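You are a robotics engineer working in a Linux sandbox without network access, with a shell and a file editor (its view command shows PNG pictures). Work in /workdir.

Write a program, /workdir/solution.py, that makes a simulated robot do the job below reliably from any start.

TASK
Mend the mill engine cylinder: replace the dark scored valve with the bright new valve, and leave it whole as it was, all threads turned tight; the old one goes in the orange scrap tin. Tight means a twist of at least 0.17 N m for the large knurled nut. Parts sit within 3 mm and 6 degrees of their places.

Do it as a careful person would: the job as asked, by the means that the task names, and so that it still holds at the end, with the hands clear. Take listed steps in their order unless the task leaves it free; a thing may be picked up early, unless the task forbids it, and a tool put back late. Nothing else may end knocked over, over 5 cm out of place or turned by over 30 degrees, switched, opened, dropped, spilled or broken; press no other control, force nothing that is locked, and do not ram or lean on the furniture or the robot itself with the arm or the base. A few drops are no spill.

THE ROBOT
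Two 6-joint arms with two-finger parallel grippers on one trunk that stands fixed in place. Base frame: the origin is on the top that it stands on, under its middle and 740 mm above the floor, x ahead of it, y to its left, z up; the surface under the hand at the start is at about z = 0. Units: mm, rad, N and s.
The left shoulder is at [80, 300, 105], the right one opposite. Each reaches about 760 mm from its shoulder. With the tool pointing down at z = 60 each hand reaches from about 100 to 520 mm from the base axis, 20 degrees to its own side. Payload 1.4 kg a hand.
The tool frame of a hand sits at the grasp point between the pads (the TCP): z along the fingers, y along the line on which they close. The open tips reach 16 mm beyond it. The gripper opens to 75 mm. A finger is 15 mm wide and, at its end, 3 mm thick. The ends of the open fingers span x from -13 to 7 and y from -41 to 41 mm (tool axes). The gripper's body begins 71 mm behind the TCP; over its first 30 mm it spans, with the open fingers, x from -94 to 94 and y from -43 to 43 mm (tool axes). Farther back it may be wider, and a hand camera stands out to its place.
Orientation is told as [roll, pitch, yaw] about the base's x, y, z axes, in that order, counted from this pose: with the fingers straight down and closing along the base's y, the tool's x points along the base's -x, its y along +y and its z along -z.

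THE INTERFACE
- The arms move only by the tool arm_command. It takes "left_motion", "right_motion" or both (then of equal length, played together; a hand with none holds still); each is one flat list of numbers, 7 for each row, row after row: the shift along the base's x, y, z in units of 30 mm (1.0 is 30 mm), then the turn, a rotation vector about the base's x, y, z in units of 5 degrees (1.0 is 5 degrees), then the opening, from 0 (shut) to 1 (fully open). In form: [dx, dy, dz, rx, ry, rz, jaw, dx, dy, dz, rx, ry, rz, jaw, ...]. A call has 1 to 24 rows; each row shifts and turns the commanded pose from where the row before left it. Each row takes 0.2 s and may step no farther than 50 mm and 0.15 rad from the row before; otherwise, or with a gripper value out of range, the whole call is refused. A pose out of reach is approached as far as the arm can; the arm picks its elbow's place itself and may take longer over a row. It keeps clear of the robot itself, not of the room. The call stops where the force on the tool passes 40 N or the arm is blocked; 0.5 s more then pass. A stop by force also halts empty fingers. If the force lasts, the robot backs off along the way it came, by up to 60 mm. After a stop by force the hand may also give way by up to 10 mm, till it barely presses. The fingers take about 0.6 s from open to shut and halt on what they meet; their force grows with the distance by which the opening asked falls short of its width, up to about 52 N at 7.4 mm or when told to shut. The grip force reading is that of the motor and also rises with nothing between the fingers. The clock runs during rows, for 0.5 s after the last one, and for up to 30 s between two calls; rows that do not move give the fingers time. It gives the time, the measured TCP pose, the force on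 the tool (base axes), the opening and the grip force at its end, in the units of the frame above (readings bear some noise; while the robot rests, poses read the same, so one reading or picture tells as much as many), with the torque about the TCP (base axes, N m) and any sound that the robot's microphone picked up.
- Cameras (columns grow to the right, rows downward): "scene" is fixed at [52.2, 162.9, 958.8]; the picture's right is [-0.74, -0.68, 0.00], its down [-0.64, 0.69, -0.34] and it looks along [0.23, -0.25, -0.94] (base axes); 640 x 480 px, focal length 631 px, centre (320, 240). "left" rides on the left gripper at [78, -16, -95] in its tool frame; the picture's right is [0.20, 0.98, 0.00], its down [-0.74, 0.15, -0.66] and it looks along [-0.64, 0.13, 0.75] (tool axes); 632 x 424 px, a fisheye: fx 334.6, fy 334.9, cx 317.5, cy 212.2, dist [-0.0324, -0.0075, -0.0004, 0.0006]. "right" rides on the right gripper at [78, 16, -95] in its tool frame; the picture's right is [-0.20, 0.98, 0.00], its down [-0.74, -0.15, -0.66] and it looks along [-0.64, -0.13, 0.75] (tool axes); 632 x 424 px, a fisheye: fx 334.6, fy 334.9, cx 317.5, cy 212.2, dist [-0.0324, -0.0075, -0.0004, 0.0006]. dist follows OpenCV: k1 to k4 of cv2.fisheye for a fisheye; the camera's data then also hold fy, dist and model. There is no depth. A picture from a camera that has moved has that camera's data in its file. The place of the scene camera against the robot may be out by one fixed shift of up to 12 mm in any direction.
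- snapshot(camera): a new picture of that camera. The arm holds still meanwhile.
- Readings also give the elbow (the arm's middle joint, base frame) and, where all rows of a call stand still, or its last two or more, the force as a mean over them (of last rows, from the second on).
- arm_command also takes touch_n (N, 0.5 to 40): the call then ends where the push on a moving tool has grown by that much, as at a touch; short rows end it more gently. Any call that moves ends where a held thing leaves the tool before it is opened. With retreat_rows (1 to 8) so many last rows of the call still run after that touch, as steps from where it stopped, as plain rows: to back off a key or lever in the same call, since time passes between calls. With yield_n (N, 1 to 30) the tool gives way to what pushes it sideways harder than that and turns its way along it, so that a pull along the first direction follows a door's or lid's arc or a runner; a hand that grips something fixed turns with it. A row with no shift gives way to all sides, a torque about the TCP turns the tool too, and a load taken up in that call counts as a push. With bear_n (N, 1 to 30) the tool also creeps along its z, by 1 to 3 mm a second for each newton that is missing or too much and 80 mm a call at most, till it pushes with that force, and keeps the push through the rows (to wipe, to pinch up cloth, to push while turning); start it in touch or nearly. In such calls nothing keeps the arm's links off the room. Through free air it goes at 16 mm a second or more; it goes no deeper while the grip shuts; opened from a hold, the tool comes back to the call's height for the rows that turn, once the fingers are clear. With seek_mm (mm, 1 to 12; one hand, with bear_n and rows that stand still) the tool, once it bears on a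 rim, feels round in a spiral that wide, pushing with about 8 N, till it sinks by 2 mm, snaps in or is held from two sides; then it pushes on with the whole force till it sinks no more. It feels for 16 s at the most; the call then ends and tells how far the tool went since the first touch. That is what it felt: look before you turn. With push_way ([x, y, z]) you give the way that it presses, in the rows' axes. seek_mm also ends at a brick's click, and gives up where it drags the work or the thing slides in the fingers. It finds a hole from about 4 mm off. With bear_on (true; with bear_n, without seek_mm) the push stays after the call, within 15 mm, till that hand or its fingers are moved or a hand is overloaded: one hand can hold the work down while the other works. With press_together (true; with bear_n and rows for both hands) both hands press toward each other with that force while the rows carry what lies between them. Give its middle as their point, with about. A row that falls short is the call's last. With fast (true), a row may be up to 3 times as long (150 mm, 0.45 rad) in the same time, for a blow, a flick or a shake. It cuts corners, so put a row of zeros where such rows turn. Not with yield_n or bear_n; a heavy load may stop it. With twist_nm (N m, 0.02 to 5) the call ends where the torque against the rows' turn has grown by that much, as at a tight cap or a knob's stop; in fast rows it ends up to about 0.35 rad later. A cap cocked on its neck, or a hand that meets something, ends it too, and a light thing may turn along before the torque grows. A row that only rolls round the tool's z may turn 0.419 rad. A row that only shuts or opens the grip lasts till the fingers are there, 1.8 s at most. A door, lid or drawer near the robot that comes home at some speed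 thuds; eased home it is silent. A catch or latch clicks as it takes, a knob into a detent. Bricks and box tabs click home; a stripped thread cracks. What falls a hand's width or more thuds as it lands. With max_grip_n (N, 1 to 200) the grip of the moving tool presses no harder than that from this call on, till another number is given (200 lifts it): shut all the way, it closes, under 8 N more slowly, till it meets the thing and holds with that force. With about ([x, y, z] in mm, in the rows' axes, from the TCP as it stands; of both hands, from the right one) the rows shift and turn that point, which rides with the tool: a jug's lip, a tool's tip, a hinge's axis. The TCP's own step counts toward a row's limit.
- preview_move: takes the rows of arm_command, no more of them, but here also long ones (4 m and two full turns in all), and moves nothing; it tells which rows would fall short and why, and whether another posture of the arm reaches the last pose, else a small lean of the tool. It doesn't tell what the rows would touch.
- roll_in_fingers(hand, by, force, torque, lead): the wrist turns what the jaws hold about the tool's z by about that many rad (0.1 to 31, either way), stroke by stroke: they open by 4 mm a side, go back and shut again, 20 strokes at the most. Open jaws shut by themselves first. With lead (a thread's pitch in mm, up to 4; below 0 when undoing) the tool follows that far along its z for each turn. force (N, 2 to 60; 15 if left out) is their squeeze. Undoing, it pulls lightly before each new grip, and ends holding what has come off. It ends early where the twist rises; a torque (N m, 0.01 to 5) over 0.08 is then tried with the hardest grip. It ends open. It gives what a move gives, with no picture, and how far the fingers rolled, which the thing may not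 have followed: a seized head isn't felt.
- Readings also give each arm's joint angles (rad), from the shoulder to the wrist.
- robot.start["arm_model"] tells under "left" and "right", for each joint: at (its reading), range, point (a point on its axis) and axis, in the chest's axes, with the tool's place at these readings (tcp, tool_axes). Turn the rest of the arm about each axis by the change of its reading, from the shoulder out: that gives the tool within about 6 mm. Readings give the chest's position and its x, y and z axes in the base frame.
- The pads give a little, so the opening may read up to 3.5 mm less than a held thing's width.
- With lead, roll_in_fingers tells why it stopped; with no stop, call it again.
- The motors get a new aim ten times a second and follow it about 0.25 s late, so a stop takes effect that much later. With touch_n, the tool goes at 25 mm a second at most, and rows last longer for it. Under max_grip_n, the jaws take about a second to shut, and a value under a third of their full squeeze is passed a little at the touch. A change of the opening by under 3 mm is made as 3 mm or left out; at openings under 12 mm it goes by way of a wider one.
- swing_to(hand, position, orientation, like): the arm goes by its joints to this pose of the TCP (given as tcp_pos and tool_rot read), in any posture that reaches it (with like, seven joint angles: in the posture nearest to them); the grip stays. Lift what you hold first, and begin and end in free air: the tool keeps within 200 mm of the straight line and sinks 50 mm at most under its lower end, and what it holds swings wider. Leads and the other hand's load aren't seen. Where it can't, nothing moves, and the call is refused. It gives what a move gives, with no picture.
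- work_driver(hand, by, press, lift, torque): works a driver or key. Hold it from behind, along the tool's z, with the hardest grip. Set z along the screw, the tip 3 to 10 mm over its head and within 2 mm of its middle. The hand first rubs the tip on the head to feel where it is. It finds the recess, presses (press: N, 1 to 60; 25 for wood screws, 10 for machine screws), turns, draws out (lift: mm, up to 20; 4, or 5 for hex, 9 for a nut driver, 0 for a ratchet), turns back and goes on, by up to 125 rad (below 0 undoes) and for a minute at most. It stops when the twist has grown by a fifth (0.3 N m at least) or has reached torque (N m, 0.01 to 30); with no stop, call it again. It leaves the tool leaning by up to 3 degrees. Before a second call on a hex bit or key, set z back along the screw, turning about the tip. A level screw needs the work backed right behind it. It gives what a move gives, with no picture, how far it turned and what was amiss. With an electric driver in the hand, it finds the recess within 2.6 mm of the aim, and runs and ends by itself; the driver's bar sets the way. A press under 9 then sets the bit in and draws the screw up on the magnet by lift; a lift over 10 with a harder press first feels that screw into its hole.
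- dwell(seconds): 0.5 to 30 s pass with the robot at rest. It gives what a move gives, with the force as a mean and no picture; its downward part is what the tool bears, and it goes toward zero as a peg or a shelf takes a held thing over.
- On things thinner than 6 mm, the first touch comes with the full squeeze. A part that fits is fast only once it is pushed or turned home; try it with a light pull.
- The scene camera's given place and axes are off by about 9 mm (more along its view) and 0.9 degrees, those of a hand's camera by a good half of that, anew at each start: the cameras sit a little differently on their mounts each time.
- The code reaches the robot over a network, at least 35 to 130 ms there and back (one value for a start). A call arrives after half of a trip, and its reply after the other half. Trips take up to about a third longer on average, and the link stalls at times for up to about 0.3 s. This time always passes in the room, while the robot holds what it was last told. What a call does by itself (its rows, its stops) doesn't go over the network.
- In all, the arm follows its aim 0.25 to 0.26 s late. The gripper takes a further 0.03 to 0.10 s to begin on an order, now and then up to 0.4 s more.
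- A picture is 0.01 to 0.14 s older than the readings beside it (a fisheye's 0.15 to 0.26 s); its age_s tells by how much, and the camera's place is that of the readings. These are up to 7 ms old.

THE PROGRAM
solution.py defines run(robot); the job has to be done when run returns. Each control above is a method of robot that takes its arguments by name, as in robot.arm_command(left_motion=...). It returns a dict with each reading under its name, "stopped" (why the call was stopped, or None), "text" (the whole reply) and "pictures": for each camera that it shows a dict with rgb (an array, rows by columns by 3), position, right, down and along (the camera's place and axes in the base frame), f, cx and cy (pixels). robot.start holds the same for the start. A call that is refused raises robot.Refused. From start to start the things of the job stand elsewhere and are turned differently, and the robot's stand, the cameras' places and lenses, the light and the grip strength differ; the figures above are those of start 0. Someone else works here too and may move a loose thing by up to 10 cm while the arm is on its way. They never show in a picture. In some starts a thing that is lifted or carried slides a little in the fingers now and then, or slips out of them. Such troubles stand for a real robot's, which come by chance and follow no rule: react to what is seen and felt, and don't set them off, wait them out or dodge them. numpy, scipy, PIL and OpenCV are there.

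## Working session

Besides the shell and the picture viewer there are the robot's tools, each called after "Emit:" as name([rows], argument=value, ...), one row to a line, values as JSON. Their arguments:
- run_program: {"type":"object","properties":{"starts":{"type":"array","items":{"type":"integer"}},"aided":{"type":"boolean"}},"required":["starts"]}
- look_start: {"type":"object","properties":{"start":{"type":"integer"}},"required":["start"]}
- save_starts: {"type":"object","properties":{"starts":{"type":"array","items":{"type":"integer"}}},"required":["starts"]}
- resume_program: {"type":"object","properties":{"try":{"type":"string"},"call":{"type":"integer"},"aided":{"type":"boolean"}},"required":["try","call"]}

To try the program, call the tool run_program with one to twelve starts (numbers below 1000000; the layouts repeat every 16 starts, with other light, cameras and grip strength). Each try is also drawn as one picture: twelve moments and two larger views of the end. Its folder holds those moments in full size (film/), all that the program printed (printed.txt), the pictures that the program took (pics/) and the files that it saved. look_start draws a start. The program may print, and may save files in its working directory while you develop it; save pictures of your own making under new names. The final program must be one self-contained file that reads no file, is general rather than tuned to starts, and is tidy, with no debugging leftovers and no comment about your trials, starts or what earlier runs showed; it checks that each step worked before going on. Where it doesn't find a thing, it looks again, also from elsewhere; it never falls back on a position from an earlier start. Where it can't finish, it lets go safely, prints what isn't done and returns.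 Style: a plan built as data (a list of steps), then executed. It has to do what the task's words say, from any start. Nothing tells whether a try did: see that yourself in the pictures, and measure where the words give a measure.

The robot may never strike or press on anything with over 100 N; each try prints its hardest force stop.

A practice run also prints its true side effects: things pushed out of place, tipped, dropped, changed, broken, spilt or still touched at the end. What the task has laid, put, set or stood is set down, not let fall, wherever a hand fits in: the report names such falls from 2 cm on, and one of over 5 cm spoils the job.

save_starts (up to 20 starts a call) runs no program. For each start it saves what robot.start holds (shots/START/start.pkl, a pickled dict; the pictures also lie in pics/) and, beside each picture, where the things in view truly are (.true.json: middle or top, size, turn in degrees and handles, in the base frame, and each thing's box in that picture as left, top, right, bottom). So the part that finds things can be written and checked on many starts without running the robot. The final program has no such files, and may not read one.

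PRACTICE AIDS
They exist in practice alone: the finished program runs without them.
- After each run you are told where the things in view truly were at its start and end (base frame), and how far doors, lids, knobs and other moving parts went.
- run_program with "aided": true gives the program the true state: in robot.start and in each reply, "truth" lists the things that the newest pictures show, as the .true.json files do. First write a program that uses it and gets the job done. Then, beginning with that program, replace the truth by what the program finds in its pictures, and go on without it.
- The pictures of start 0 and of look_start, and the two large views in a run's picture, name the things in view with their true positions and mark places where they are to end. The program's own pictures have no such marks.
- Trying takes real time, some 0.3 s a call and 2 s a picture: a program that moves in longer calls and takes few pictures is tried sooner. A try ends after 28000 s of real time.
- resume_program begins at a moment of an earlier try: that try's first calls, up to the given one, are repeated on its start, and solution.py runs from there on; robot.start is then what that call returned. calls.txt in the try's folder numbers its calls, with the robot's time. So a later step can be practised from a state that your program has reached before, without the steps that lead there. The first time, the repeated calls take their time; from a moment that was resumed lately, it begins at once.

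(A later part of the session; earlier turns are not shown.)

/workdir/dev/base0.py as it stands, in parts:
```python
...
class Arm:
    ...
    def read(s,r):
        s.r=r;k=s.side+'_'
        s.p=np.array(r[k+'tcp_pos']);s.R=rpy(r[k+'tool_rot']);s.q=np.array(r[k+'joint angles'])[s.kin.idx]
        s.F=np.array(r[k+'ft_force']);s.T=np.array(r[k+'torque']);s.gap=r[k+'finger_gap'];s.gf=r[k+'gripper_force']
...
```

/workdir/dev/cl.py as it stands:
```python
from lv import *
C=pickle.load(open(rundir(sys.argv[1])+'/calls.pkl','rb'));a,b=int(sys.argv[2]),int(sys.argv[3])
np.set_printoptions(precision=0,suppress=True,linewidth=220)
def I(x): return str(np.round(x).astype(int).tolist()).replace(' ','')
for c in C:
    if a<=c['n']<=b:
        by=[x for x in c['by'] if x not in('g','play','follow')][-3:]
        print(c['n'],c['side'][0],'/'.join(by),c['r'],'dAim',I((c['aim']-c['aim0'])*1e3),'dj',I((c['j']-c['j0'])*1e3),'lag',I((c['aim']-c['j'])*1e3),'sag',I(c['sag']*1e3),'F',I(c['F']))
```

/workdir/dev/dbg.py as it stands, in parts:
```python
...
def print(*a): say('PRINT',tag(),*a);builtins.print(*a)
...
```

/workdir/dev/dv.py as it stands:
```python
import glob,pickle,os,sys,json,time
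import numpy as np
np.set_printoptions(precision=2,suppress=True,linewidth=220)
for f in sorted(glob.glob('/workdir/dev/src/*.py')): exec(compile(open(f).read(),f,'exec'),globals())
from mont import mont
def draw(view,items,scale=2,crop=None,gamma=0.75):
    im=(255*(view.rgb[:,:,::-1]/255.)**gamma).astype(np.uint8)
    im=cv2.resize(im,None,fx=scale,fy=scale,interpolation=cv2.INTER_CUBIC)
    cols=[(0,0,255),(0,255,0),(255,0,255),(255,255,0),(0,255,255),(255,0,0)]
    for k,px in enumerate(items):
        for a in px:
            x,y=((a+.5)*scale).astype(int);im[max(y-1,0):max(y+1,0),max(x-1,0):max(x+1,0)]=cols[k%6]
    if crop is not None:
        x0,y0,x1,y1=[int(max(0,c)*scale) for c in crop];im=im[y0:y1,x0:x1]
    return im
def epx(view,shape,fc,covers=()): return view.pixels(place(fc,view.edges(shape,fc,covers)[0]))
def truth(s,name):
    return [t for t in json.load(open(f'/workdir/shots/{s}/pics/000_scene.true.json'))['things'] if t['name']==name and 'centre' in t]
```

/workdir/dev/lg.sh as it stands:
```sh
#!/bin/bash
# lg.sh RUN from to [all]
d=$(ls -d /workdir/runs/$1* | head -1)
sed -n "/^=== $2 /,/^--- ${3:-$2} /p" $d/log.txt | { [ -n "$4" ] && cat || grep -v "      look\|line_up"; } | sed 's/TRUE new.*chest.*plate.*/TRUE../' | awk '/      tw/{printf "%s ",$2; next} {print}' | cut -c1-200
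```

Emit:
run_program(starts=[62,64,71,74,75,79], aided=true)

```text
start 62: the program ran to its end; ended at 930 s after 797 calls; force stops 0; side effects: none; picture: runs/014_start62/film.png
truly, at the start (base frame, mm): bright new valve middle [228.0, -97.0, 21.0], turned 62.0 degrees; blue valve chest middle [290.0, 125.0, 92.0], turned -90.0 degrees; bright chest plate middle [290.0, 125.0, 107.0], turned -90.0 degrees; large knurled nut middle [290.0, 154.0, 118.0], turned -90.0 degrees; large knurled nut middle [290.0, 96.0, 118.0], turned -90.0 degrees; orange scrap tin top [356.0, -26.0, 16.0], turned -3.0 degrees; valve repair board middle [345.0, 125.0, 6.0], turned -90.0 degrees; blue mill cylinder middle [290.0, 125.0, 68.0], turned -90.0 degrees; valve leaflet middle [610.0, 139.0, 133.0], turned -88.0 degrees; orange scrap tin middle [356.0, -26.0, 23.0], turned -3.0 degrees; yellow duster middle [329.0, 606.0, 13.0], its own corners [[216.0, 530.0, 1.0], [433.0, 536.0, 1.0], [429.0, 691.0, 1.0], [228.0, 690.0, 1.0]], 40% lying open
truly, at the end (base frame, mm): blue valve chest middle [289.0, 125.0, 92.0], turned -90.0 degrees; bright chest plate middle [289.0, 125.0, 107.0], turned -90.0 degrees; large knurled nut middle [290.0, 154.0, 118.0], turned -110.0 degrees; large knurled nut middle [290.0, 96.0, 118.0], turned -143.0 degrees; dark scored valve middle [360.0, -28.0, 25.0], turned -46.0 degrees; orange scrap tin top [356.0, -26.0, 16.0], turned -3.0 degrees; blue mill cylinder middle [290.0, 125.0, 68.0], turned -90.0 degrees; valve repair board middle [345.0, 125.0, 6.0], turned -90.0 degrees
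The cylinder is mended.

start 64: the program ran to its end; ended at 987 s after 837 calls; force stops 0; side effects: none; picture: runs/014_start64/film.png
truly, at the start (base frame, mm): bright new valve middle [236.0, -209.0, 21.0], turned 66.0 degrees; blue valve chest middle [240.0, 25.0, 92.0], turned -90.0 degrees; bright chest plate middle [240.0, 25.0, 107.0], turned -90.0 degrees; large knurled nut middle [240.0, 54.0, 118.0], turned -90.0 degrees; large knurled nut middle [240.0, -4.0, 118.0], turned -90.0 degrees; orange scrap tin top [315.0, -175.0, 16.0], turned -90.0 degrees; orange scrap tin middle [315.0, -175.0, 23.0], turned -90.0 degrees; yellow duster middle [279.0, 506.0, 13.0], its own corners [[166.0, 430.0, 1.0], [383.0, 436.0, 1.0], [379.0, 591.0, 1.0], [178.0, 590.0, 1.0]], 40% lying open; valve leaflet middle [565.0, 66.0, 133.0], turned -85.0 degrees; valve repair board middle [295.0, 25.0, 6.0], turned -90.0 degrees; blue mill cylinder middle [240.0, 25.0, 68.0], turned -90.0 degrees
truly, at the end (base frame, mm): blue valve chest middle [240.0, 26.0, 92.0], turned -90.0 degrees; bright chest plate middle [240.0, 26.0, 107.0], turned -90.0 degrees; large knurled nut middle [240.0, 54.0, 118.0], turned -104.0 degrees; large knurled nut middle [240.0, -4.0, 118.0], turned -119.0 degrees; dark scored valve middle [317.0, -178.0, 25.0], turned -60.0 degrees; orange scrap tin top [315.0, -175.0, 16.0], turned -90.0 degrees; orange scrap tin middle [315.0, -175.0, 23.0], turned -90.0 degrees; blue mill cylinder middle [240.0, 25.0, 68.0], turned -90.0 degrees; valve repair board middle [295.0, 25.0, 6.0], turned -90.0 degrees
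take_off: the plate slipped out of the fingers
put_back: the plate slipped out of the fingers
screw_on: the front nut slipped out of the fingers
The cylinder is mended.

start 71: the program ran to its end; ended at 1038 s after 806 calls; force stops 0; side effects: none; picture: runs/014_start71/film.png
truly, at the start (base frame, mm): bright new valve middle [181.0, -44.0, 9.0], turned 11.0 degrees; blue valve chest middle [290.0, 75.0, 92.0], turned -90.0 degrees; bright chest plate middle [290.0, 75.0, 107.0], turned -90.0 degrees; large knurled nut middle [290.0, 104.0, 118.0], turned -90.0 degrees; large knurled nut middle [290.0, 46.0, 118.0], turned -90.0 degrees; orange scrap tin top [365.0, -125.0, 16.0], turned -90.0 degrees; orange scrap tin middle [365.0, -125.0, 23.0], turned -90.0 degrees; valve repair board middle [345.0, 75.0, 6.0], turned -90.0 degrees; blue mill cylinder middle [290.0, 75.0, 68.0], turned -90.0 degrees; yellow duster middle [329.0, 556.0, 13.0], its own corners [[216.0, 480.0, 1.0], [433.0, 486.0, 1.0], [429.0, 641.0, 1.0], [228.0, 640.0, 1.0]], 40% lying open; valve leaflet middle [615.0, 51.0, 133.0], turned -86.0 degrees
truly, at the end (base frame, mm): blue valve chest middle [290.0, 75.0, 92.0], turned -90.0 degrees; bright chest plate middle [290.0, 75.0, 107.0], turned -90.0 degrees; dark scored valve middle [366.0, -130.0, 25.0], turned -54.0 degrees; orange scrap tin top [365.0, -125.0, 16.0], turned -90.0 degrees; blue mill cylinder middle [290.0, 75.0, 68.0], turned -90.0 degrees; orange scrap tin middle [365.0, -125.0, 23.0], turned -90.0 degrees; valve repair board middle [345.0, 75.0, 6.0], turned -90.0 degrees; yellow duster middle [329.0, 556.0, 13.0], its own corners [[216.0, 480.0, 1.0], [433.0, 486.0, 1.0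], [429.0, 641.0, 1.0], [228.0, 640.0, 1.0]], 40% lying open
The cylinder is mended.

start 74: the program ran to its end; ended at 1255 s after 985 calls; force stops 0; side effects: none; picture: runs/014_start74/film.png
truly, at the start (base frame, mm): bright new valve middle [243.0, 16.0, 21.0], turned 50.0 degrees; blue valve chest middle [290.0, 125.0, 92.0], turned -90.0 degrees; bright chest plate middle [290.0, 125.0, 107.0], turned -90.0 degrees; large knurled nut middle [290.0, 154.0, 118.0], turned -90.0 degrees; large knurled nut middle [290.0, 96.0, 118.0], turned -90.0 degrees; orange scrap tin top [365.0, -75.0, 16.0], turned -90.0 degrees; valve repair board middle [345.0, 125.0, 6.0], turned -90.0 degrees; blue mill cylinder middle [290.0, 125.0, 68.0], turned -90.0 degrees; valve leaflet middle [611.0, 170.0, 133.0], turned -95.0 degrees; orange scrap tin middle [365.0, -75.0, 23.0], turned -90.0 degrees; yellow duster middle [329.0, 606.0, 13.0], its own corners [[216.0, 530.0, 1.0], [433.0, 536.0, 1.0], [429.0, 691.0, 1.0], [228.0, 690.0, 1.0]], 40% lying open
truly, at the end (base frame, mm): blue valve chest middle [289.0, 125.0, 92.0], turned -90.0 degrees; bright chest plate middle [289.0, 125.0, 107.0], turned -90.0 degrees; large knurled nut middle [290.0, 154.0, 118.0], turned -107.0 degrees; large knurled nut middle [290.0, 96.0, 118.0], turned -150.0 degrees; dark scored valve middle [370.0, -81.0, 25.0], turned -51.0 degrees; orange scrap tin top [365.0, -75.0, 16.0], turned -90.0 degrees; blue mill cylinder middle [290.0, 125.0, 68.0], turned -90.0 degrees; valve repair board middle [345.0, 125.0, 6.0], turned -90.0 degrees; orange scrap tin middle [365.0, -75.0, 23.0], turned -90.0 degrees
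take_off: the front nut slipped out of the fingers
put_back: the new valve is nowhere to be seen
The cylinder is mended.

start 75: the program ran to its end; ended at 1026 s after 793 calls; force stops 0; side effects: none; picture: runs/014_start75/film.png
truly, at the start (base frame, mm): bright new valve middle [130.0, -130.0, 21.0], turned -99.0 degrees; blue valve chest middle [190.0, 25.0, 92.0], turned -90.0 degrees; bright chest plate middle [190.0, 25.0, 107.0], turned -90.0 degrees; large knurled nut middle [190.0, 54.0, 118.0], turned -90.0 degrees; large knurled nut middle [190.0, -4.0, 118.0], turned -90.0 degrees; orange scrap tin top [265.0, -175.0, 16.0], turned -90.0 degrees; orange scrap tin middle [265.0, -175.0, 23.0], turned -90.0 degrees; valve leaflet middle [512.0, 64.0, 133.0], turned -87.0 degrees; yellow duster middle [229.0, 506.0, 13.0], its own corners [[116.0, 430.0, 1.0], [333.0, 436.0, 1.0], [329.0, 591.0, 1.0], [128.0, 590.0, 1.0]], 40% lying open; valve repair board middle [245.0, 25.0, 6.0], turned -90.0 degrees; blue mill cylinder middle [190.0, 25.0, 68.0], turned -90.0 degrees
truly, at the end (base frame, mm): blue valve chest middle [190.0, 25.0, 92.0], turned -90.0 degrees; bright chest plate middle [190.0, 26.0, 107.0], turned -90.0 degrees; large knurled nut middle [190.0, 54.0, 118.0], turned -137.0 degrees; large knurled nut middle [190.0, -4.0, 118.0], turned -111.0 degrees; dark scored valve middle [268.0, -179.0, 25.0], turned -65.0 degrees; orange scrap tin top [265.0, -175.0, 16.0], turned -90.0 degrees; orange scrap tin middle [265.0, -175.0, 23.0], turned -90.0 degrees; yellow duster middle [229.0, 506.0, 13.0], its own corners [[116.0, 430.0, 1.0], [333.0, 436.0, 1.0], [329.0, 591.0, 1.0], [128.0, 590.0, 1.0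]], 40% lying open; blue mill cylinder middle [190.0, 25.0, 68.0], turned -90.0 degrees; valve leaflet middle [512.0, 64.0, 133.0], turned -87.0 degrees
put_back: the new valve slipped out of the fingers
The cylinder is mended.

start 79: the program ran to its end; ended at 420 s after 312 calls; force stops 0; side effects: lv chest is still touched; picture: runs/014_start79/film.png
truly, at the start (base frame, mm): bright new valve middle [129.0, 16.0, 9.0], turned -61.0 degrees; blue valve chest middle [240.0, 175.0, 92.0], turned -90.0 degrees; bright chest plate middle [240.0, 175.0, 107.0], turned -90.0 degrees; large knurled nut middle [240.0, 204.0, 118.0], turned -90.0 degrees; large knurled nut middle [240.0, 146.0, 118.0], turned -90.0 degrees; orange scrap tin top [315.0, -25.0, 16.0], turned -90.0 degrees; valve leaflet middle [554.0, 300.0, 133.0], turned -88.0 degrees; valve repair board middle [295.0, 175.0, 6.0], turned -90.0 degrees; blue mill cylinder middle [240.0, 175.0, 68.0], turned -90.0 degrees; orange scrap tin middle [315.0, -25.0, 23.0], turned -90.0 degrees; yellow duster middle [279.0, 656.0, 13.0], its own corners [[166.0, 580.0, 1.0], [383.0, 586.0, 1.0], [379.0, 741.0, 1.0], [178.0, 740.0, 1.0]], 40% lying open
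truly, at the end (base frame, mm): bright new valve middle [129.0, 16.0, 9.0], turned -61.0 degrees; blue valve chest middle [141.0, 252.0, 42.0], turned -150.0 degrees; bright chest plate middle [228.0, 382.0, 17.0], turned -33.0 degrees; large knurled nut middle [338.0, 185.0, 19.0], turned 141.0 degrees; large knurled nut middle [259.0, 294.0, 19.0], turned -146.0 degrees; dark scored valve middle [240.0, 175.0, 91.0], turned -90.0 degrees; orange scrap tin top [315.0, -25.0, 16.0], turned -90.0 degrees; blue mill cylinder middle [240.0, 175.0, 68.0], turned -90.0 degrees; valve repair board middle [295.0, 175.0, 6.0], turned -90.0 degrees; valve leaflet middle [554.0, 300.0, 133.0], turned -88.0 degrees
take_off: something lies where the plate was to go
take_off: something lies where the plate was to go
take_off: something lies where the plate was to go
take_off: something lies where the plate was to go
take_off: the fingers did not close on the chest
take_off: the left hand was stopped on its way
take_off: the left hand was stopped on its way
take_off: the left hand was stopped on its way
take_off: the left hand was stopped on its way
take_off: the left hand was stopped on its way
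Not done: take off the chest; lay the old valve in the tin; seat the new valve; put the chest back; put the plate back; screw the rear nut on tight; screw the front nut on tight; see that the old valve is in the tin
```

```bash
cd /workdir/dev; ./lg.sh 014_start79 4 5 all | cut -c1-230 | head -90; grep -- "--- 11" ../runs/014_start71/log.txt | cut -c1-300
```

```text
=== 4 take_off plate #212 t=266 real 354
      look #216 t=274 l 0.68 at [ -2.4  -0.9 163.2] moved [-2.5 -0.2 -0.2]
      look #218 t=276 l 0.64 at [  1.   -0.5 134.6] moved [-0.4  0.   0.5]
    line_up #218 t=276 miss [-1.   0.5 -1.6  0.1  0.   0.5]
      look #220 t=277 l 0.64 at [  1.6   0.3 120. ] moved [-0.3 -0.2 -0.2]
    line_up #224 t=280 miss [-0.3  1.1  1.7  0.3 -0.2 -0. ]
    close_on #225 t=282 l p[  0.2  -0.7 118. ] z[-0.2 -0.2] yaw0 F[0. 2. 1.] Tz-0.03 gap49.7/50 TRUE plate[0,0,107]/0/0
      look #236 t=292 l 0.65 at [  0.8  -0.4 148.4] moved [ 1.4  1.2 -0.7] held 0.77 [-0.2  0.1 10.7] [ 0.4 -0.2]
  grasp #236 t=292 plate l p[  0.8  -0.4 148.4] z[-0.3 -0.3] yaw0 F[-0.  2. -7.] Tz-0.02 gap49.7/50 TRUE plate[0,0,138]/0/0
      look #238 t=296 l 0.70 at [-107.3  120.1   65. ] moved [ 1.  -0.4  3.2] held 0.81 [-0.4 -0.  11.1] [ 0.3 -0.2]
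    touch_down #240 t=300 20.0 l p[-107.1  123.1   48.1] z[0.5 0.8] yaw57 F[ 2. -3.  6.] Tz0.01 gap49.7/50 [-106.7  123.6   37.1]/56.9/1.2 TRUE plate[-104,123,37]/57/0
  put_down #240 t=300 RAISED something lies where the plate was to go
PRINT #240 t=300 take_off: something lies where the plate was to go
      look #243 t=304 l 0.80 at [-198.3   62.4   63.8] moved [ 3.1  2.3 -1.8] held 0.71 [-0.5 -0.  11.1] [ 0.1 -0.2]
    touch_down #245 t=307 18.8 l p[-198.3   62.6   47.1] z[0.3 0.3] yaw57 F[ 2. -2.  6.] Tz0.03 gap49.7/50 [-198.    63.1   35.9]/56.8/0.5 TRUE plate[-198,61,37]/57/0
  put_down #245 t=307 RAISED something lies where the plate was to go
PRINT #245 t=307 take_off: something lies where the plate was to go
      look #248 t=312 l 0.66 at [ 69.3 121.6  63.7] moved [-5.6  1.7  0.6] held 0.77 [-0.2 -0.  10.6] [ 0.1 -0.2]
    touch_down #250 t=315 20.0 l p[ 71.1 123.4  47.6] z[0.7 1. ] yaw57 F[-2.  0. -1.] Tz0.01 gap49.7/50 [ 71.4 123.7  37. ]/57.1/1.3 TRUE plate[71,123,37]/57/0
  put_down #250 t=315 RAISED something lies where the plate was to go
PRINT #250 t=315 take_off: something lies where the plate was to go
      look #253 t=321 l 0.57 at [  69.2 -131.9   55.2] moved [-1.9 -0.8 -0.4] held 0.71 [-0.7 -0.1 11.4] [-0.2 -0.2]
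    touch_down #255 t=324 20.6 l p[  70.6 -131.1   37.1] z[ 0.4 -0.7] yaw57 F[ 3. -1.  6.] Tz-0.05 gap49.7/50 [  71.1 -130.7   25.8]/56.8/0.8 TRUE plate[67,-130,25]/56/0
  put_down #255 t=324 RAISED something lies where the plate was to go
PRINT #255 t=324 take_off: something lies where the plate was to go
      look #259 t=333 l 0.60 at [-204.6   -8.6   71.7] moved [ 3.3  4.2 -0.7] held 0.73 [-0.1 -0.1 10.5] [-0.  -0.2]
    touch_down #262 t=338 1.2 l p[-208.1  -11.1   28.8] z[ 0.8 -0. ] yaw57 F[ 1. -1.  2.] Tz0.00 gap49.7/50 [-207.8  -11.1   18.4]/57.0/0.6 TRUE plate[-207,-12,19]/57/1
    let_go #263 t=338 l p[-207.3  -13.8   30.1] z[ 0.9 -0.6] yaw57 F[ 0.  0. -0.] Tz0.04 gap63.7/0
  put_down #264 t=340 l p[-206.6  -15.9   78.8] z[ 1.  -0.4] yaw57 F[ 1.  0. -0.] Tz0.03 gap63.7/0 TRUE..
      look #265 t=340 l 0.46 at [-209.   -16.7   80.3] moved [-2.4 -0.8  1.6]
    watch #265 t=340 plate [-210.3  -12.7   18.5]/57.5/0.4 TRUE plate[-207,-12,17]/57/0
--- 4 True #265 t=340 cyl [253.4 171.6] -90.5 off [  2   9 -17 -36   7  42   0   0   0   0   0   0] TRUE..
=== 5 take_off chest #265 t=340 real 469
      look #268 t=346 l 0.52 at [ -1.9  -0.2 149. ] moved [-1.5 -0.6  0.5]
      look #270 t=347 l 0.51 at [ -0.2   1.1 124.1] moved [-0.1  0.4  0.2]
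    line_up #270 t=347 miss [ 0.2 -1.1 -1.6  0.2 -0.  -0.4]
      look #272 t=349 l 0.48 at [ -1.   -0.4 102.8] moved [-1.4  0.1  0.3]
    line_up #274 t=351 miss [-0.4  0.  -0.4 -0.1  0.1 -0.3]
    close_on #275 t=352 RAISED the fingers did not close on the chest
  grasp #275 t=352 RAISED the fingers did not close on the chest
PRINT #275 t=352 take_off: the fingers did not close on the chest
    let_go #276 t=354 l p[  0.5  -0.7 102.1] z[ 0.1 -0.1] yaw0 F[ 0.  0. -1.] Tz0.04 gap45.4/0
      look #280 t=358 l 0.63 at [ -0.2   0.1 161.8] moved [ 2.3  0.3 -0.8]
      look #282 t=359 l 0.66 at [  1.3 -29.7 154.3] moved [-1.5  0.2 -0.3]
  inspect #282 t=359 chest [ 0.  0. 92.] None [ 0.  0. 92.]/0.0/0.0 TRUE chest[-75,-99,43]/-57/54
   !#285 None ["left hand out of reach, approached as far as the arm can: row 20 (row 20: the arm would meet the robot's body; short by 8.0 mm and 0.052 rad)"]
  inspect #285 t=369 RAISED the left hand was stopped on its way
PRINT #285 t=369 take_off: the left hand was stopped on its way
      look #287 t=371 l 0.63 at [ -5.7  -6.8 156.5] moved [ 1.3 -0.3  0.3]
  inspect #287 t=371 chest [ 0.  0. 92.] None [ 0.  0. 92.]/0.0/0.0 TRUE chest[-76,-99,43]/-58/53
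   !#290 None ["left hand out of reach, approached as far as the arm can: row 19 (row 19: the arm would meet the robot's body; short by 6.0 mm and 0.035 rad)"]
  inspect #290 t=380 RAISED the left hand was stopped on its way
PRINT #290 t=380 take_off: the left hand was stopped on its way
      look #292 t=383 l 0.63 at [ -0.7  -0.4 158.1] moved [-0.8  0.5  0. ]
      look #294 t=384 l 0.65 at [  0.9 -29.6 152.6] moved [-0.4 -0.3 -0.5]
  inspect #294 t=384 chest [ 0.  0. 92.] None [ 0.  0. 92.]/0.0/0.0 TRUE chest[-76,-99,43]/-58/53
   !#297 None ["left hand out of reach, approached as far as the arm can: row 20 (row 20: the arm would meet the robot's body; short by 12.0 mm and 0.07 rad)"]
  inspect #297 t=394 RAISED the left hand was stopped on its way
PRINT #297 t=394 take_off: the left hand was stopped on its way
      look #299 t=397 l 0.64 at [ -4.   -3.9 157.9] moved [ 1.3 -0.1  0.4]
      look #301 t=398 l 0.65 at [ -3.7 -31.3 151.7] moved [-1.2  0.7 -0.3]
      look #303 t=403 l 0.62 at [ -5.7 -30.3 155.7] moved [ 0.8 -1.4  1.4]
   !#304 None ["left hand out of reach, approached as far as the arm can: row 7 (row 7: the arm would meet the robot's body; short by 17.0 mm and 0.035 rad)"]
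  inspect #304 t=405 RAISED the left hand was stopped on its way
PRINT #304 t=405 take_off: the left hand was stopped on its way
      look #306 t=409 l 0.63 at [  2.2   0.1 159.7] moved [-0.4  1.1 -0.9]
      look #308 t=410 l 0.66 at [  3.9 -28.1 154.6] moved [-0.5 -0.2 -0.2]
      look #310 t=415 l 0.62 at [  4.2 -28.4 153. ] moved [ 0.3 -0.1  1.4]
   !#311 None ["left hand out of reach, approached as far as the arm can: row 7 (row 7: the arm would meet the robot's body; short by 15.0 mm and 0.035 rad)"]
  inspect #311 t=417 RAISED the left hand was stopped on its way
PRINT #311 t=417 take_off: the left hand was stopped on its way
--- 5 False #311 t=417 cyl [253.3 171.3] -90.5 off [  4  10 -17 -37   8  42   0   0   0   0   0   0] TRUE..
--- 11 True #796 t=1012 cyl [290.3  71.4] -91.7 off [ 34   5 -12 -11  44 -12   0   0   0   0   0   0] TRUE chest[0,0,92]/0/0 plate[0,0,107]/0/0 nut[-29,0,118]/-20/0 nut[29,0,118]/-52/0 old[205,76,25]/36/0 cyl[0,0,68]/0/0 tin[200,75,23]/0/0
```

View /workdir/runs/014_start79/film.png

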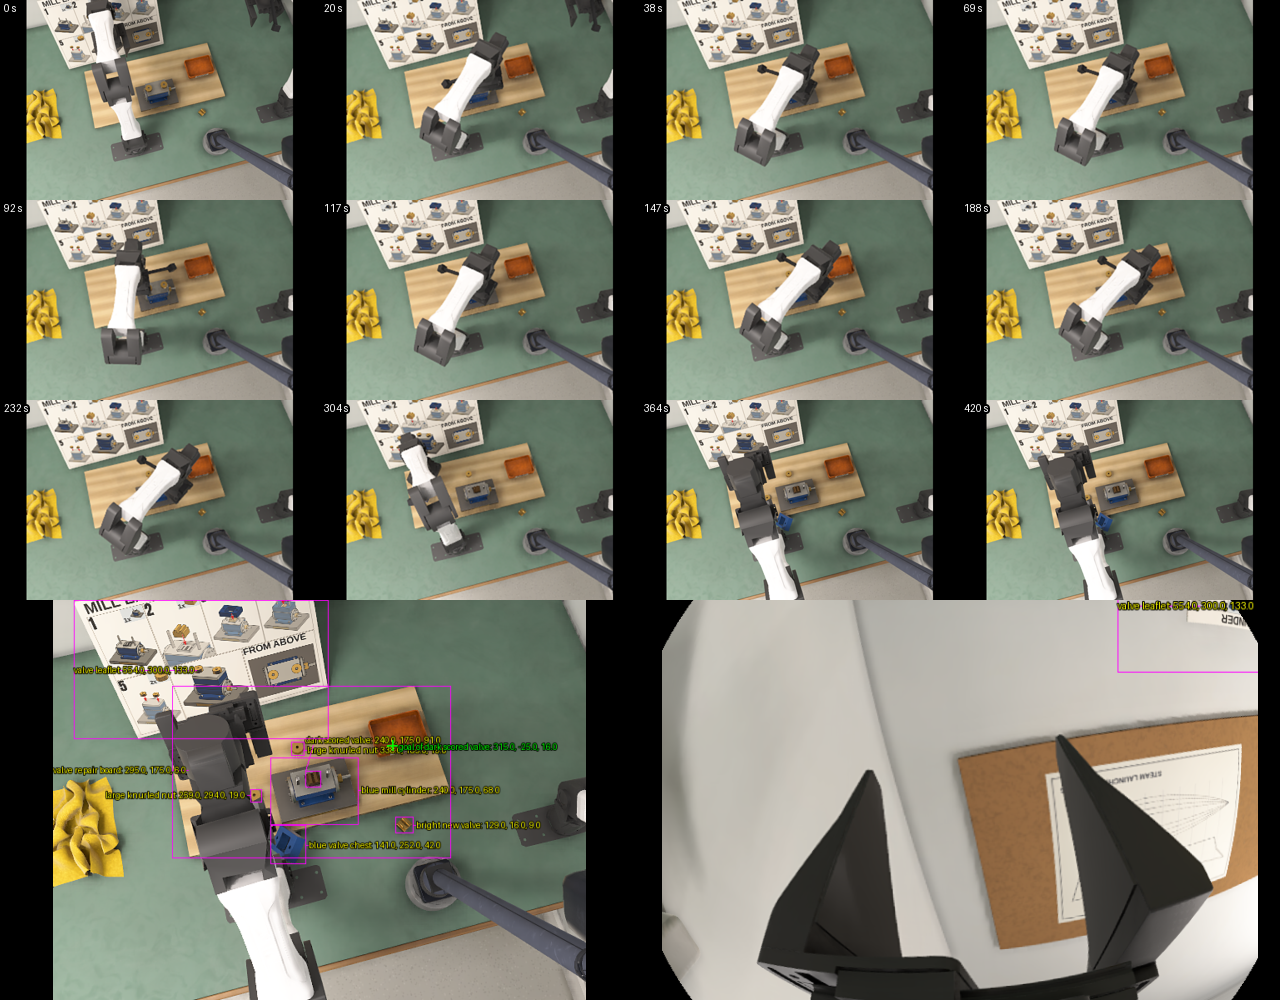

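```bash
cd /workdir/dev; for s in 64 74 75; do grep -B3 -A4 "PRINT.*slipped\|PRINT.*nowhere" ../runs/014_start$s/log.txt | grep -v RAISED | cut -c1-185; echo ======; done; python cl.py 014_start79 219 225
```

```text
    close_on #223 t=271 l p[ -0.1  -0.2 119.9] z[ 0.2 -0.2] yaw0 F[-1.  2. -1.] Tz-0.01 gap49.8/52 TRUE plate[0,0,107]/0/0
   !#230 stopped in row 1 (left hand): the held thing left the tool; the commanded pose is now the measured one ['stopped in row 1 (left hand): the held thing left the tool; the command
PRINT #230 t=277 take_off: the plate slipped out of the fingers
    let_go #231 t=279 l p[  0.9  -0.8 145.5] z[ 0.4 -0.1] yaw0 F[ 0. -0. -0.] Tz0.01 gap25.8/0
      look #234 t=281 l 0.52 at [  1.5  -0.8 175. ] moved [ 0.4  0.8 -0.8]
      look #236 t=285 l 0.60 at [  1.2  -4.3 177.1] moved [ 1.5 -2.2  0.5]
    work_out_pose #236 t=285 2 [  0.6  -0.6 106.7]/-0.0/0.3 0.75
--
   !#447 stopped in row 5 (left hand): the held thing left the tool; the commanded pose is now the measured one ['stopped in row 5 (left hand): the held thing left the tool; the command
PRINT #447 t=561 put_back: the plate slipped out of the fingers
    let_go #448 t=562 l p[-206.2   21.6   75. ] z[0.3 0.2] yaw34 F[ 1.  1. -0.] Tz0.00 gap33.8/0
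    let_go #449 t=563 r p[327.6  -8.8 375.8] z[ 1.1 51.2] yaw89 F[0. 1. 0.] Tz-0.02 gap55.1/0
      look #452 t=565 l 0.51 at [-208.8   20.2   84.8] moved [-2.1  1.2 -1.8]
      look #454 t=569 l 0.90 at [-202.6   22.1   86.9] moved [ 5.1 -0.8 -0.5]
--
   !#656 stopped in row 5 (left hand): the held thing left the tool; the commanded pose is now the measured one ['stopped in row 5 (left hand): the held thing left the tool; the command
PRINT #656 t=777 screw_on: the front nut slipped out of the fingers
    let_go #657 t=779 l p[-120.1   59.1   72.8] z[-0.6 -0.5] yaw62 F[ 1. -1.  0.] Tz0.04 gap17.9/0
    let_go #658 t=779 r p[326.5  -9.  374. ] z[ 0.9 51.1] yaw89 F[-1. -0. -2.] Tz0.01 gap73.0/0
      look #661 t=783 l 0.77 at [-117.    56.2   78.1] moved [ 3.3 -1.  -0.6]
      look #663 t=786 l 0.71 at [-118.4   62.5   80.2] moved [-3.   1.7 -0.3]
======
      look #213 t=247 l 0.63 at [ 30.    1.3 155.5] moved [1.3 0.7 1.6] held 0.82 [-1.3  0.2 11.2] [-0.  0.]
   !#215 stopped in row 3 (left hand): the held thing left the tool; the commanded pose is now the measured one ['heard: thud', 'stopped in row 3 (left hand): the held thing left the to
PRINT #215 t=254 take_off: the front nut slipped out of the fingers
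    let_go #216 t=255 l p[-119.6   57.7  115.6] z[ 0.1 -0.2] yaw54 F[-1. -0.  0.] Tz0.01 gap17.9/0
      look #219 t=258 l 0.63 at [-118.1   60.8   81.2] moved [-0.5  0.8 -0.4]
      look #221 t=262 l 0.87 at [-109.6   57.4   79.7] moved [ 2.1 -0.3  0.5]
    work_out_pose #221 t=262 2 [-112.2   58.1   18. ]/0.0/0.1 0.82
--
      look #409 t=560 l 0.59 at [111.  -44.2  85.3] moved [ 0.6 -0.9  1.5]
    work_out_pose #409 t=560 2 [109.2 -46.9  21.3]/140.8/0.9 0.44
  inspect #409 t=560 new valve [110.  -47.5  20.5] None [110.  -45.   20.5]/0.0/0.0 TRUE new[109,-47,21]/140/0
PRINT #409 t=560 put_back: the new valve is nowhere to be seen
    let_go #410 t=563 r p[424.2 -22.4 370.8] z[-1.9 50.4] yaw92 F[ 1. -0. -2.] Tz-0.04 gap63.2/0
      look #412 t=568 l 0.53 at [110.5 -44.3  81.7] moved [-0.6  0.8 -1.6]
      look #414 t=572 l 0.59 at [112.2 -49.   82.9] moved [ 0.5 -1.3  1.5]
    work_out_pose #414 t=572 2 [109.3 -46.4  20.6]/141.4/0.4 0.45
======
  grasp #334 t=434 new valve l p[-239.7   76.8   82.4] z[0.1 0.2] yaw84 F[ 0.  0. -1.] Tz-0.02 gap21.4/52 TRUE new[-239,85,65]/82/0
   !#335 stopped in row 9 (left hand): the held thing left the tool; the commanded pose is now the measured one ['stopped in row 9 (left hand): the held thing left the tool; the command
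PRINT #335 t=436 put_back: the new valve slipped out of the fingers
    let_go #336 t=437 l p[-80.2  57.3 149.2] z[3.5 0.9] yaw28 F[ 1. -0.  1.] Tz-0.04 gap18.0/0
      look #339 t=442 l 0.72 at [-73.4  58.6  82.3] moved [-1.9 -0.7 -0.6]
      look #341 t=447 l 0.64 at [-109.9   88.8   84.2] moved [-1.5  0.4  0.7]
      look #343 t=451 l 0.84 at [-104.8   88.    82.1] moved [ 1.9 -0.2  0.1]
======
219 l fetch/grasp/slide True dAim [-5,0,56,-58,1,4] dj [0,0,56,-62,1,2] lag [-10,-14,17,-10,-2,-7] sag [-6,-3,4,-5,0,-5] F [1,-1,1]
221 l grasp/line_up/settle True dAim [-3,0,2,12,0,9] dj [-2,-1,2,5,-1,5] lag [-11,-12,17,-3,-1,-2] sag [-6,-3,5,-4,0,-5] F [0,0,2]
222 l grasp/line_up/settle True dAim [-2,17,0,-8,6,-9] dj [-1,2,5,-4,3,0] lag [-12,3,12,-7,2,-11] sag [-6,-3,5,-4,0,-5] F [1,0,0]
223 l grasp/line_up/settle True dAim [0,0,-16,8,-7,-1] dj [-3,6,-3,6,-3,-3] lag [-9,-3,-1,-5,-1,-9] sag [-6,-3,5,-4,0,-5] F [-2,0,-3]
224 l grasp/line_up/settle True dAim [8,-12,-1,-8,7,10] dj [5,-3,3,-7,1,5] lag [-6,-12,-5,-7,4,-5] sag [-6,-3,5,-4,0,-5] F [0,-1,-1]
225 l grasp/close_on/set_jaw True dAim [0,0,0,0,0,0] dj [-1,0,-1,0,1,-1] lag [-5,-13,-4,-7,3,-4] sag [-6,-3,5,-4,0,-5] F [0,2,1]
```

```bash
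cd /workdir/dev; python - <<'E'
import glob,re,numpy as np
np.set_printoptions(precision=2,suppress=True,linewidth=200)
for run in('013','014'):
    M=[]
    for f in sorted(glob.glob(f'/workdir/runs/{run}_start*/log.txt')):
        L=open(f).read().split('\n')
        for i,l in enumerate(L):
            if l.startswith('    line_up') and 'miss' in l and (L[i+1].startswith(('    close_on','    touch_down'))): M.append([float(x) for x in l.split('[')[1].strip(']').split()])
    M=np.array(M);print(run,len(M),M.std(0),np.percentile(np.linalg.norm(M[:,:3],axis=1),[50,75,90,97,99,100]))
E
python lv.py 014_start74 407,409,412,414 3 170,20,400,220
```

```text
013 586 [0.53 0.51 0.52 0.15 0.15 0.24] [0.65 0.95 1.35 1.89 2.32 3.82]
014 311 [0.47 0.51 0.6  0.19 0.17 0.25] [0.65 0.97 1.45 1.92 2.36 2.72]
```

View /tmp/a.png

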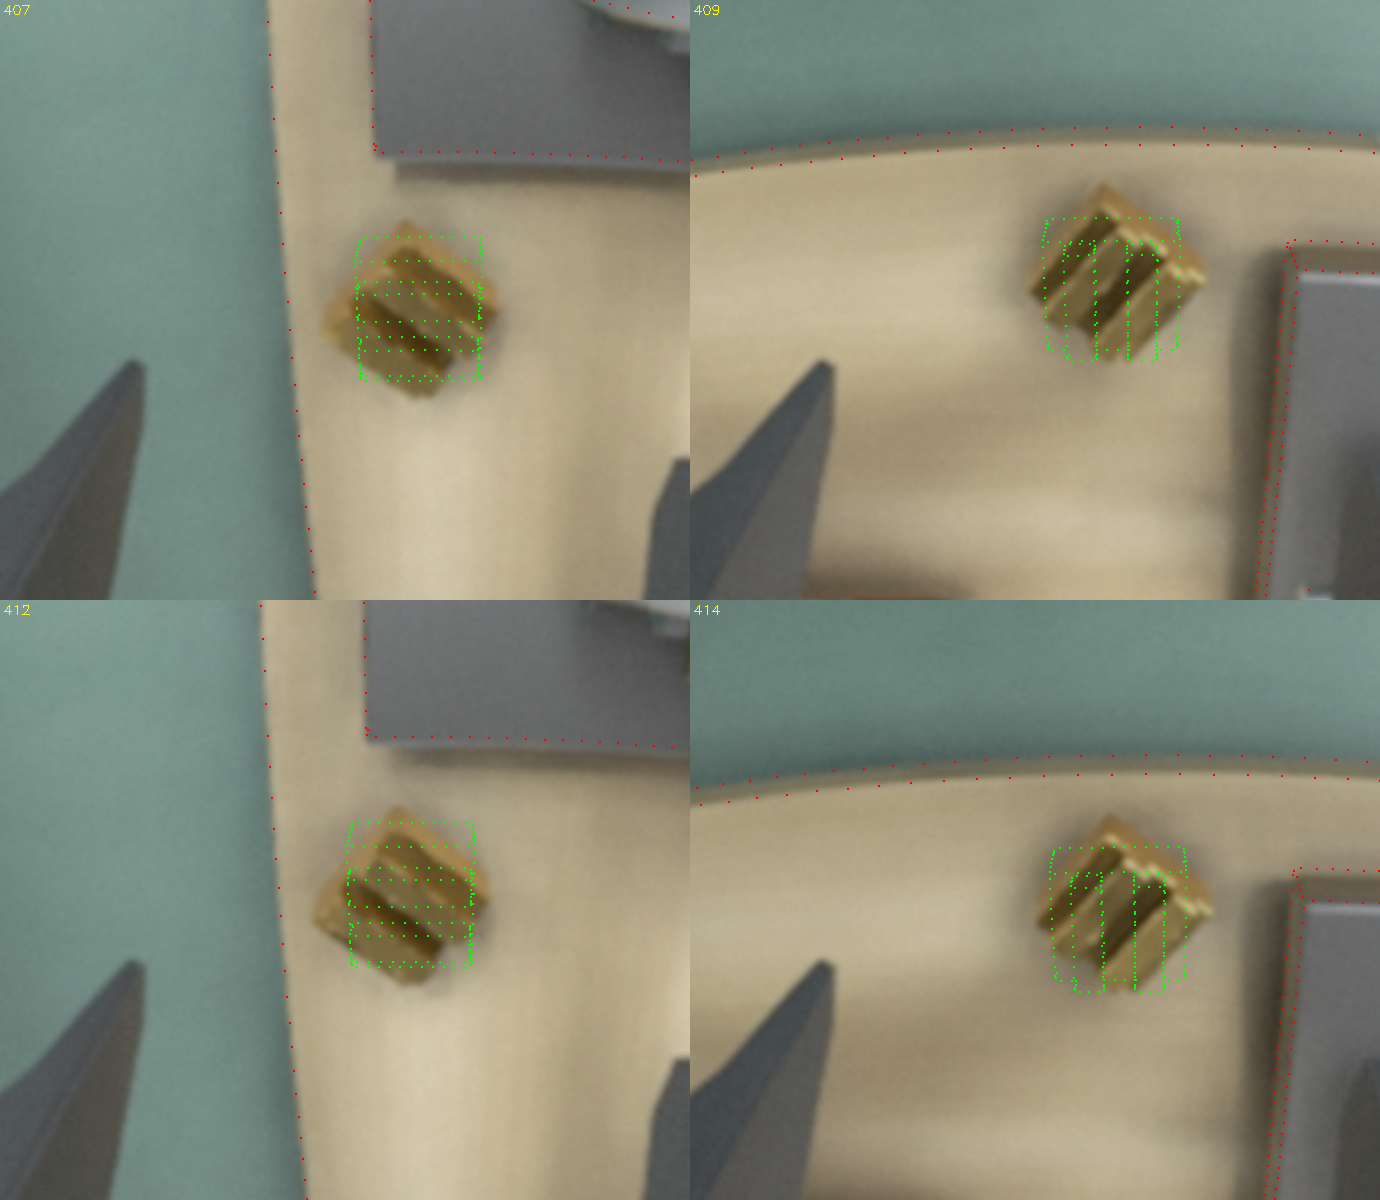

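```bash
cd /workdir/dev; ls; wc -l src/*; cat src/10_geom.py src/20_shape.py
```

```text
base0.py
c1.py
c10.py
c11.py
c12.py
c13.py
c14.py
c15.py
c16.py
c17.py
c2.py
c3.py
c4.py
c5.py
c6.py
c7.py
c8.py
c9.py
cl.py
d1.py
d2.py
d3.py
d4.py
dbg.py
dry.py
dv.py
e1.py
e2.py
e3.py
e4.py
e5.py
e6.py
e7.py
e8.py
ecommon.py
ed.py
fingba.py
fingfit.py
geo1.py
geo2.py
kin.py
lg.sh
lv.py
mk.sh
mont.py
old
res.py
src
state.py
t1.py
t2.py
t3.py
t4.py
t5.py
   76 src/10_geom.py
  116 src/20_shape.py
  153 src/30_view.py
   27 src/40_calib.py
  203 src/50_arm.py
  121 src/60_things.py
   44 src/65_pose.py
  134 src/70_bench.py
  125 src/75_find.py
  186 src/80_moves.py
  352 src/85_handling.py
  345 src/90_job.py
 1882 total
import collections
import functools
import itertools

import cv2
import numpy as np
from scipy.spatial import ConvexHull
from scipy.spatial.transform import Rotation

# ---------------------------------------------------------------- geometry

DOWN = np.diag([-1.0, 1.0, -1.0])
UP = np.array([0.0, 0.0, 1.0])
DEG = np.pi / 180


def turn(vector):
    return cv2.Rodrigues(np.asarray(vector, float))[0]


def turn_vector(matrix):
    return Rotation.from_matrix(matrix[:3, :3]).as_rotvec()


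def pose(position=(0, 0, 0), axes=None):
    out = np.eye(4)
    out[:3, 3] = position
    if axes is not None:
        out[:3, :3] = axes
    return out


def flat(x, y, z, yaw=0.0):
    return pose((x, y, z), turn((0, 0, yaw)))


def inverse(frame):
    return pose(-frame[:3, :3].T @ frame[:3, 3], frame[:3, :3].T)


def place(frame, points):
    return np.asarray(points, float) @ frame[:3, :3].T + frame[:3, 3]


def shifted(frame, by):
    return pose(frame[:3, 3] + by, frame[:3, :3])


def nudged(frame, step):
    """The frame shifted by step[:3] and turned about its own origin by step[3:], in outer axes."""
    return pose(frame[:3, 3] + step[:3], turn(step[3:]) @ frame[:3, :3])


def step_between(start, end):
    return np.r_[end[:3, 3] - start[:3, 3], turn_vector(end[:3, :3] @ start[:3, :3].T)]


def yaw_of(frame):
    return np.arctan2(frame[1, 0], frame[0, 0])


def slant_of(frame):
    """By how many degrees a frame's z misses straight down."""
    return np.arctan2(length(frame[:2, 2]), -frame[2, 2]) / DEG


def wrapped(angle, period=2 * np.pi):
    return (angle + period / 2) % period - period / 2


def unit(vector):
    return vector / (np.linalg.norm(vector, axis=-1, keepdims=True) + 1e-12)


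def length(vector):
    return float(np.linalg.norm(vector))


# ---------------------------------------------------------------- shapes


class Shape:
    """Edges that a camera can see, and convex solids that hide what is behind them."""

    def __init__(self, spacing=3.0):
        self.spacing = spacing
        self.points, self.tangents = np.zeros((0, 3)), np.zeros((0, 3))
        self.solids, self.rounds = [], []

    def _add(self, points, tangents):
        self.points = np.vstack([self.points, points])
        self.tangents = np.vstack([self.tangents, np.broadcast_to(tangents, points.shape)])
        return self

    def line(self, a, b):
        a, b = np.array(a, float), np.array(b, float)
        count = max(1, round(length(b - a) / self.spacing))
        return self._add(a + np.outer((np.arange(count) + 0.5) / count, b - a), unit(b - a))

    def outline(self, corners):
        for a, b in zip(corners, np.roll(corners, -1, axis=0)):
            self.line(a, b)
        return self

    def oblong(self, half_x, half_y, z):
        return self.outline([(half_x * i, half_y * j, z) for i, j in ((1, 1), (-1, 1), (-1, -1), (1, -1))])

    @staticmethod
    def _ring(axis, count):
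        u, v = np.eye(3)[(axis + 1) % 3], np.eye(3)[(axis + 2) % 3]
        angle = (np.arange(count) + 0.5) * 2 * np.pi / count
        return np.outer(np.cos(angle), u) + np.outer(np.sin(angle), v)

    def circle(self, centre, radius, axis=2):
        ring = self._ring(axis, max(12, round(2 * np.pi * radius / self.spacing)))
        return self._add(centre + radius * ring, np.cross(np.eye(3)[axis], ring))

    def solid(self, corners):
        planes = ConvexHull(corners).equations
        self.solids.append(np.unique(planes.round(5), axis=0))
        return self

    def box(self, low, high, foot=True):
        corners = np.array(list(itertools.product(*zip(low, high))), float)
        for a, b in itertools.combinations(corners, 2):
            if np.count_nonzero(a != b) == 1 and (foot or max(a[2], b[2]) > low[2]):
                self.line(a, b)
        return self.solid(corners)

    def rod(self, start, radius, extent, axis=2, ends=(0, 1)):
        start, along = np.array(start, float), np.eye(3)[axis] * extent
        for end in ends:
            self.circle(start + end * along, radius, axis)
        self.rounds.append((start, along, radius))
        ring = start + radius * self._ring(axis, 16)
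        return self.solid(np.vstack([ring, ring + along]))

    def join(self, other, frame=np.eye(4)):
        axes = frame[:3, :3]
        self._add(place(frame, other.points), other.tangents @ axes.T)
        for planes in other.solids:
            normals = planes[:, :3] @ axes.T
            self.solids.append(np.c_[normals, planes[:, 3] - normals @ frame[:3, 3]])
        self.rounds += [(place(frame, start), axes @ along, radius) for start, along, radius in other.rounds]
        return self

    def hides(self, eye, points, skin=-0.3):
        """Which points lie behind one of the solids, these grown by skin."""
        hidden = np.zeros(len(points), bool)
        for planes in self.solids:
            at_eye = planes[:, :3] @ eye + planes[:, 3] - skin
            rate = (points - eye) @ planes[:, :3].T
            rate[np.abs(rate) < 1e-9] = 1e-9
            crossing = -at_eye / rate
            enter = np.where(rate < 0, crossing, 0).max(axis=1)
            leave = np.where(rate > 0, crossing, 1).min(axis=1)
            hidden |= np.maximum(enter, 0) < np.minimum(leave, 1)
        return hidden

    def edges(self, eye):
        """The edge points seen from eye, with their directions."""
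        points, tangents = [self.points], [self.tangents]
        for start, along, radius in self.rounds:
            axis = unit(along)
            to_eye = eye - start - axis * (axis @ (eye - start))
            if length(to_eye) > 1.2 * radius:
                near, count = radius / length(to_eye), max(1, round(length(along) / self.spacing))
                for side in (-1, 1):
                    rim = near * unit(to_eye) + side * np.sqrt(1 - near ** 2) * np.cross(axis, unit(to_eye))
                    points.append(start + radius * rim + np.outer((np.arange(count) + 0.5) / count, along))
                    tangents.append(np.tile(axis, (count, 1)))
        points, tangents = np.vstack(points), np.vstack(tangents)
        seen = ~self.hides(eye, points) & (np.abs((unit(points - eye) * tangents).sum(axis=1)) < 0.97)
        return points[seen], tangents[seen]


FINGER_TIP = 15.5
FINGER = np.array([[6.1, 3.07, 14.26], [5.8, 0.5, 15.5], [-6.6, -0.46, 14.5], [6.15, 7.49, -11.0],
                   [6.05, 24.0, -50.5], [-75.15, 3.98, -61.0]])
FINGER_EDGES = ((0, 3, 8, 0.1, 0.9), (3, 4, 14, 0.07, 0.9), (5, 2, 18, 0.3, 0.95), (2, 1, 3, 0.2, 0.7),
                (1, 0, 1, 0.5, 0.5))


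def gripper_shape(gap):
    shape = Shape()
    tip = [(6.2, 0, 16), (6.2, 3, 16), (-6.6, 0, 16), (-6.6, 3, 16)]
    knee = [(6.2, 0.8, -11), (6.2, 7.5, -11), (-30, 0.8, -11), (-30, 7.5, -11)]
    root = [(6.2, 2.5, -62), (6.2, 24, -50), (6.2, 24, -62), (-76, 3, -62), (-76, 24, -62)]
    for side in (-1, 1):
        for corners in (tip + knee, knee + root):
            shape.solid((np.array(corners) + (0, gap / 2, 0)) * (1, side, 1))
    return shape.solid(list(itertools.product((-94, 7), (-62, 62), (-100, -61))))
```

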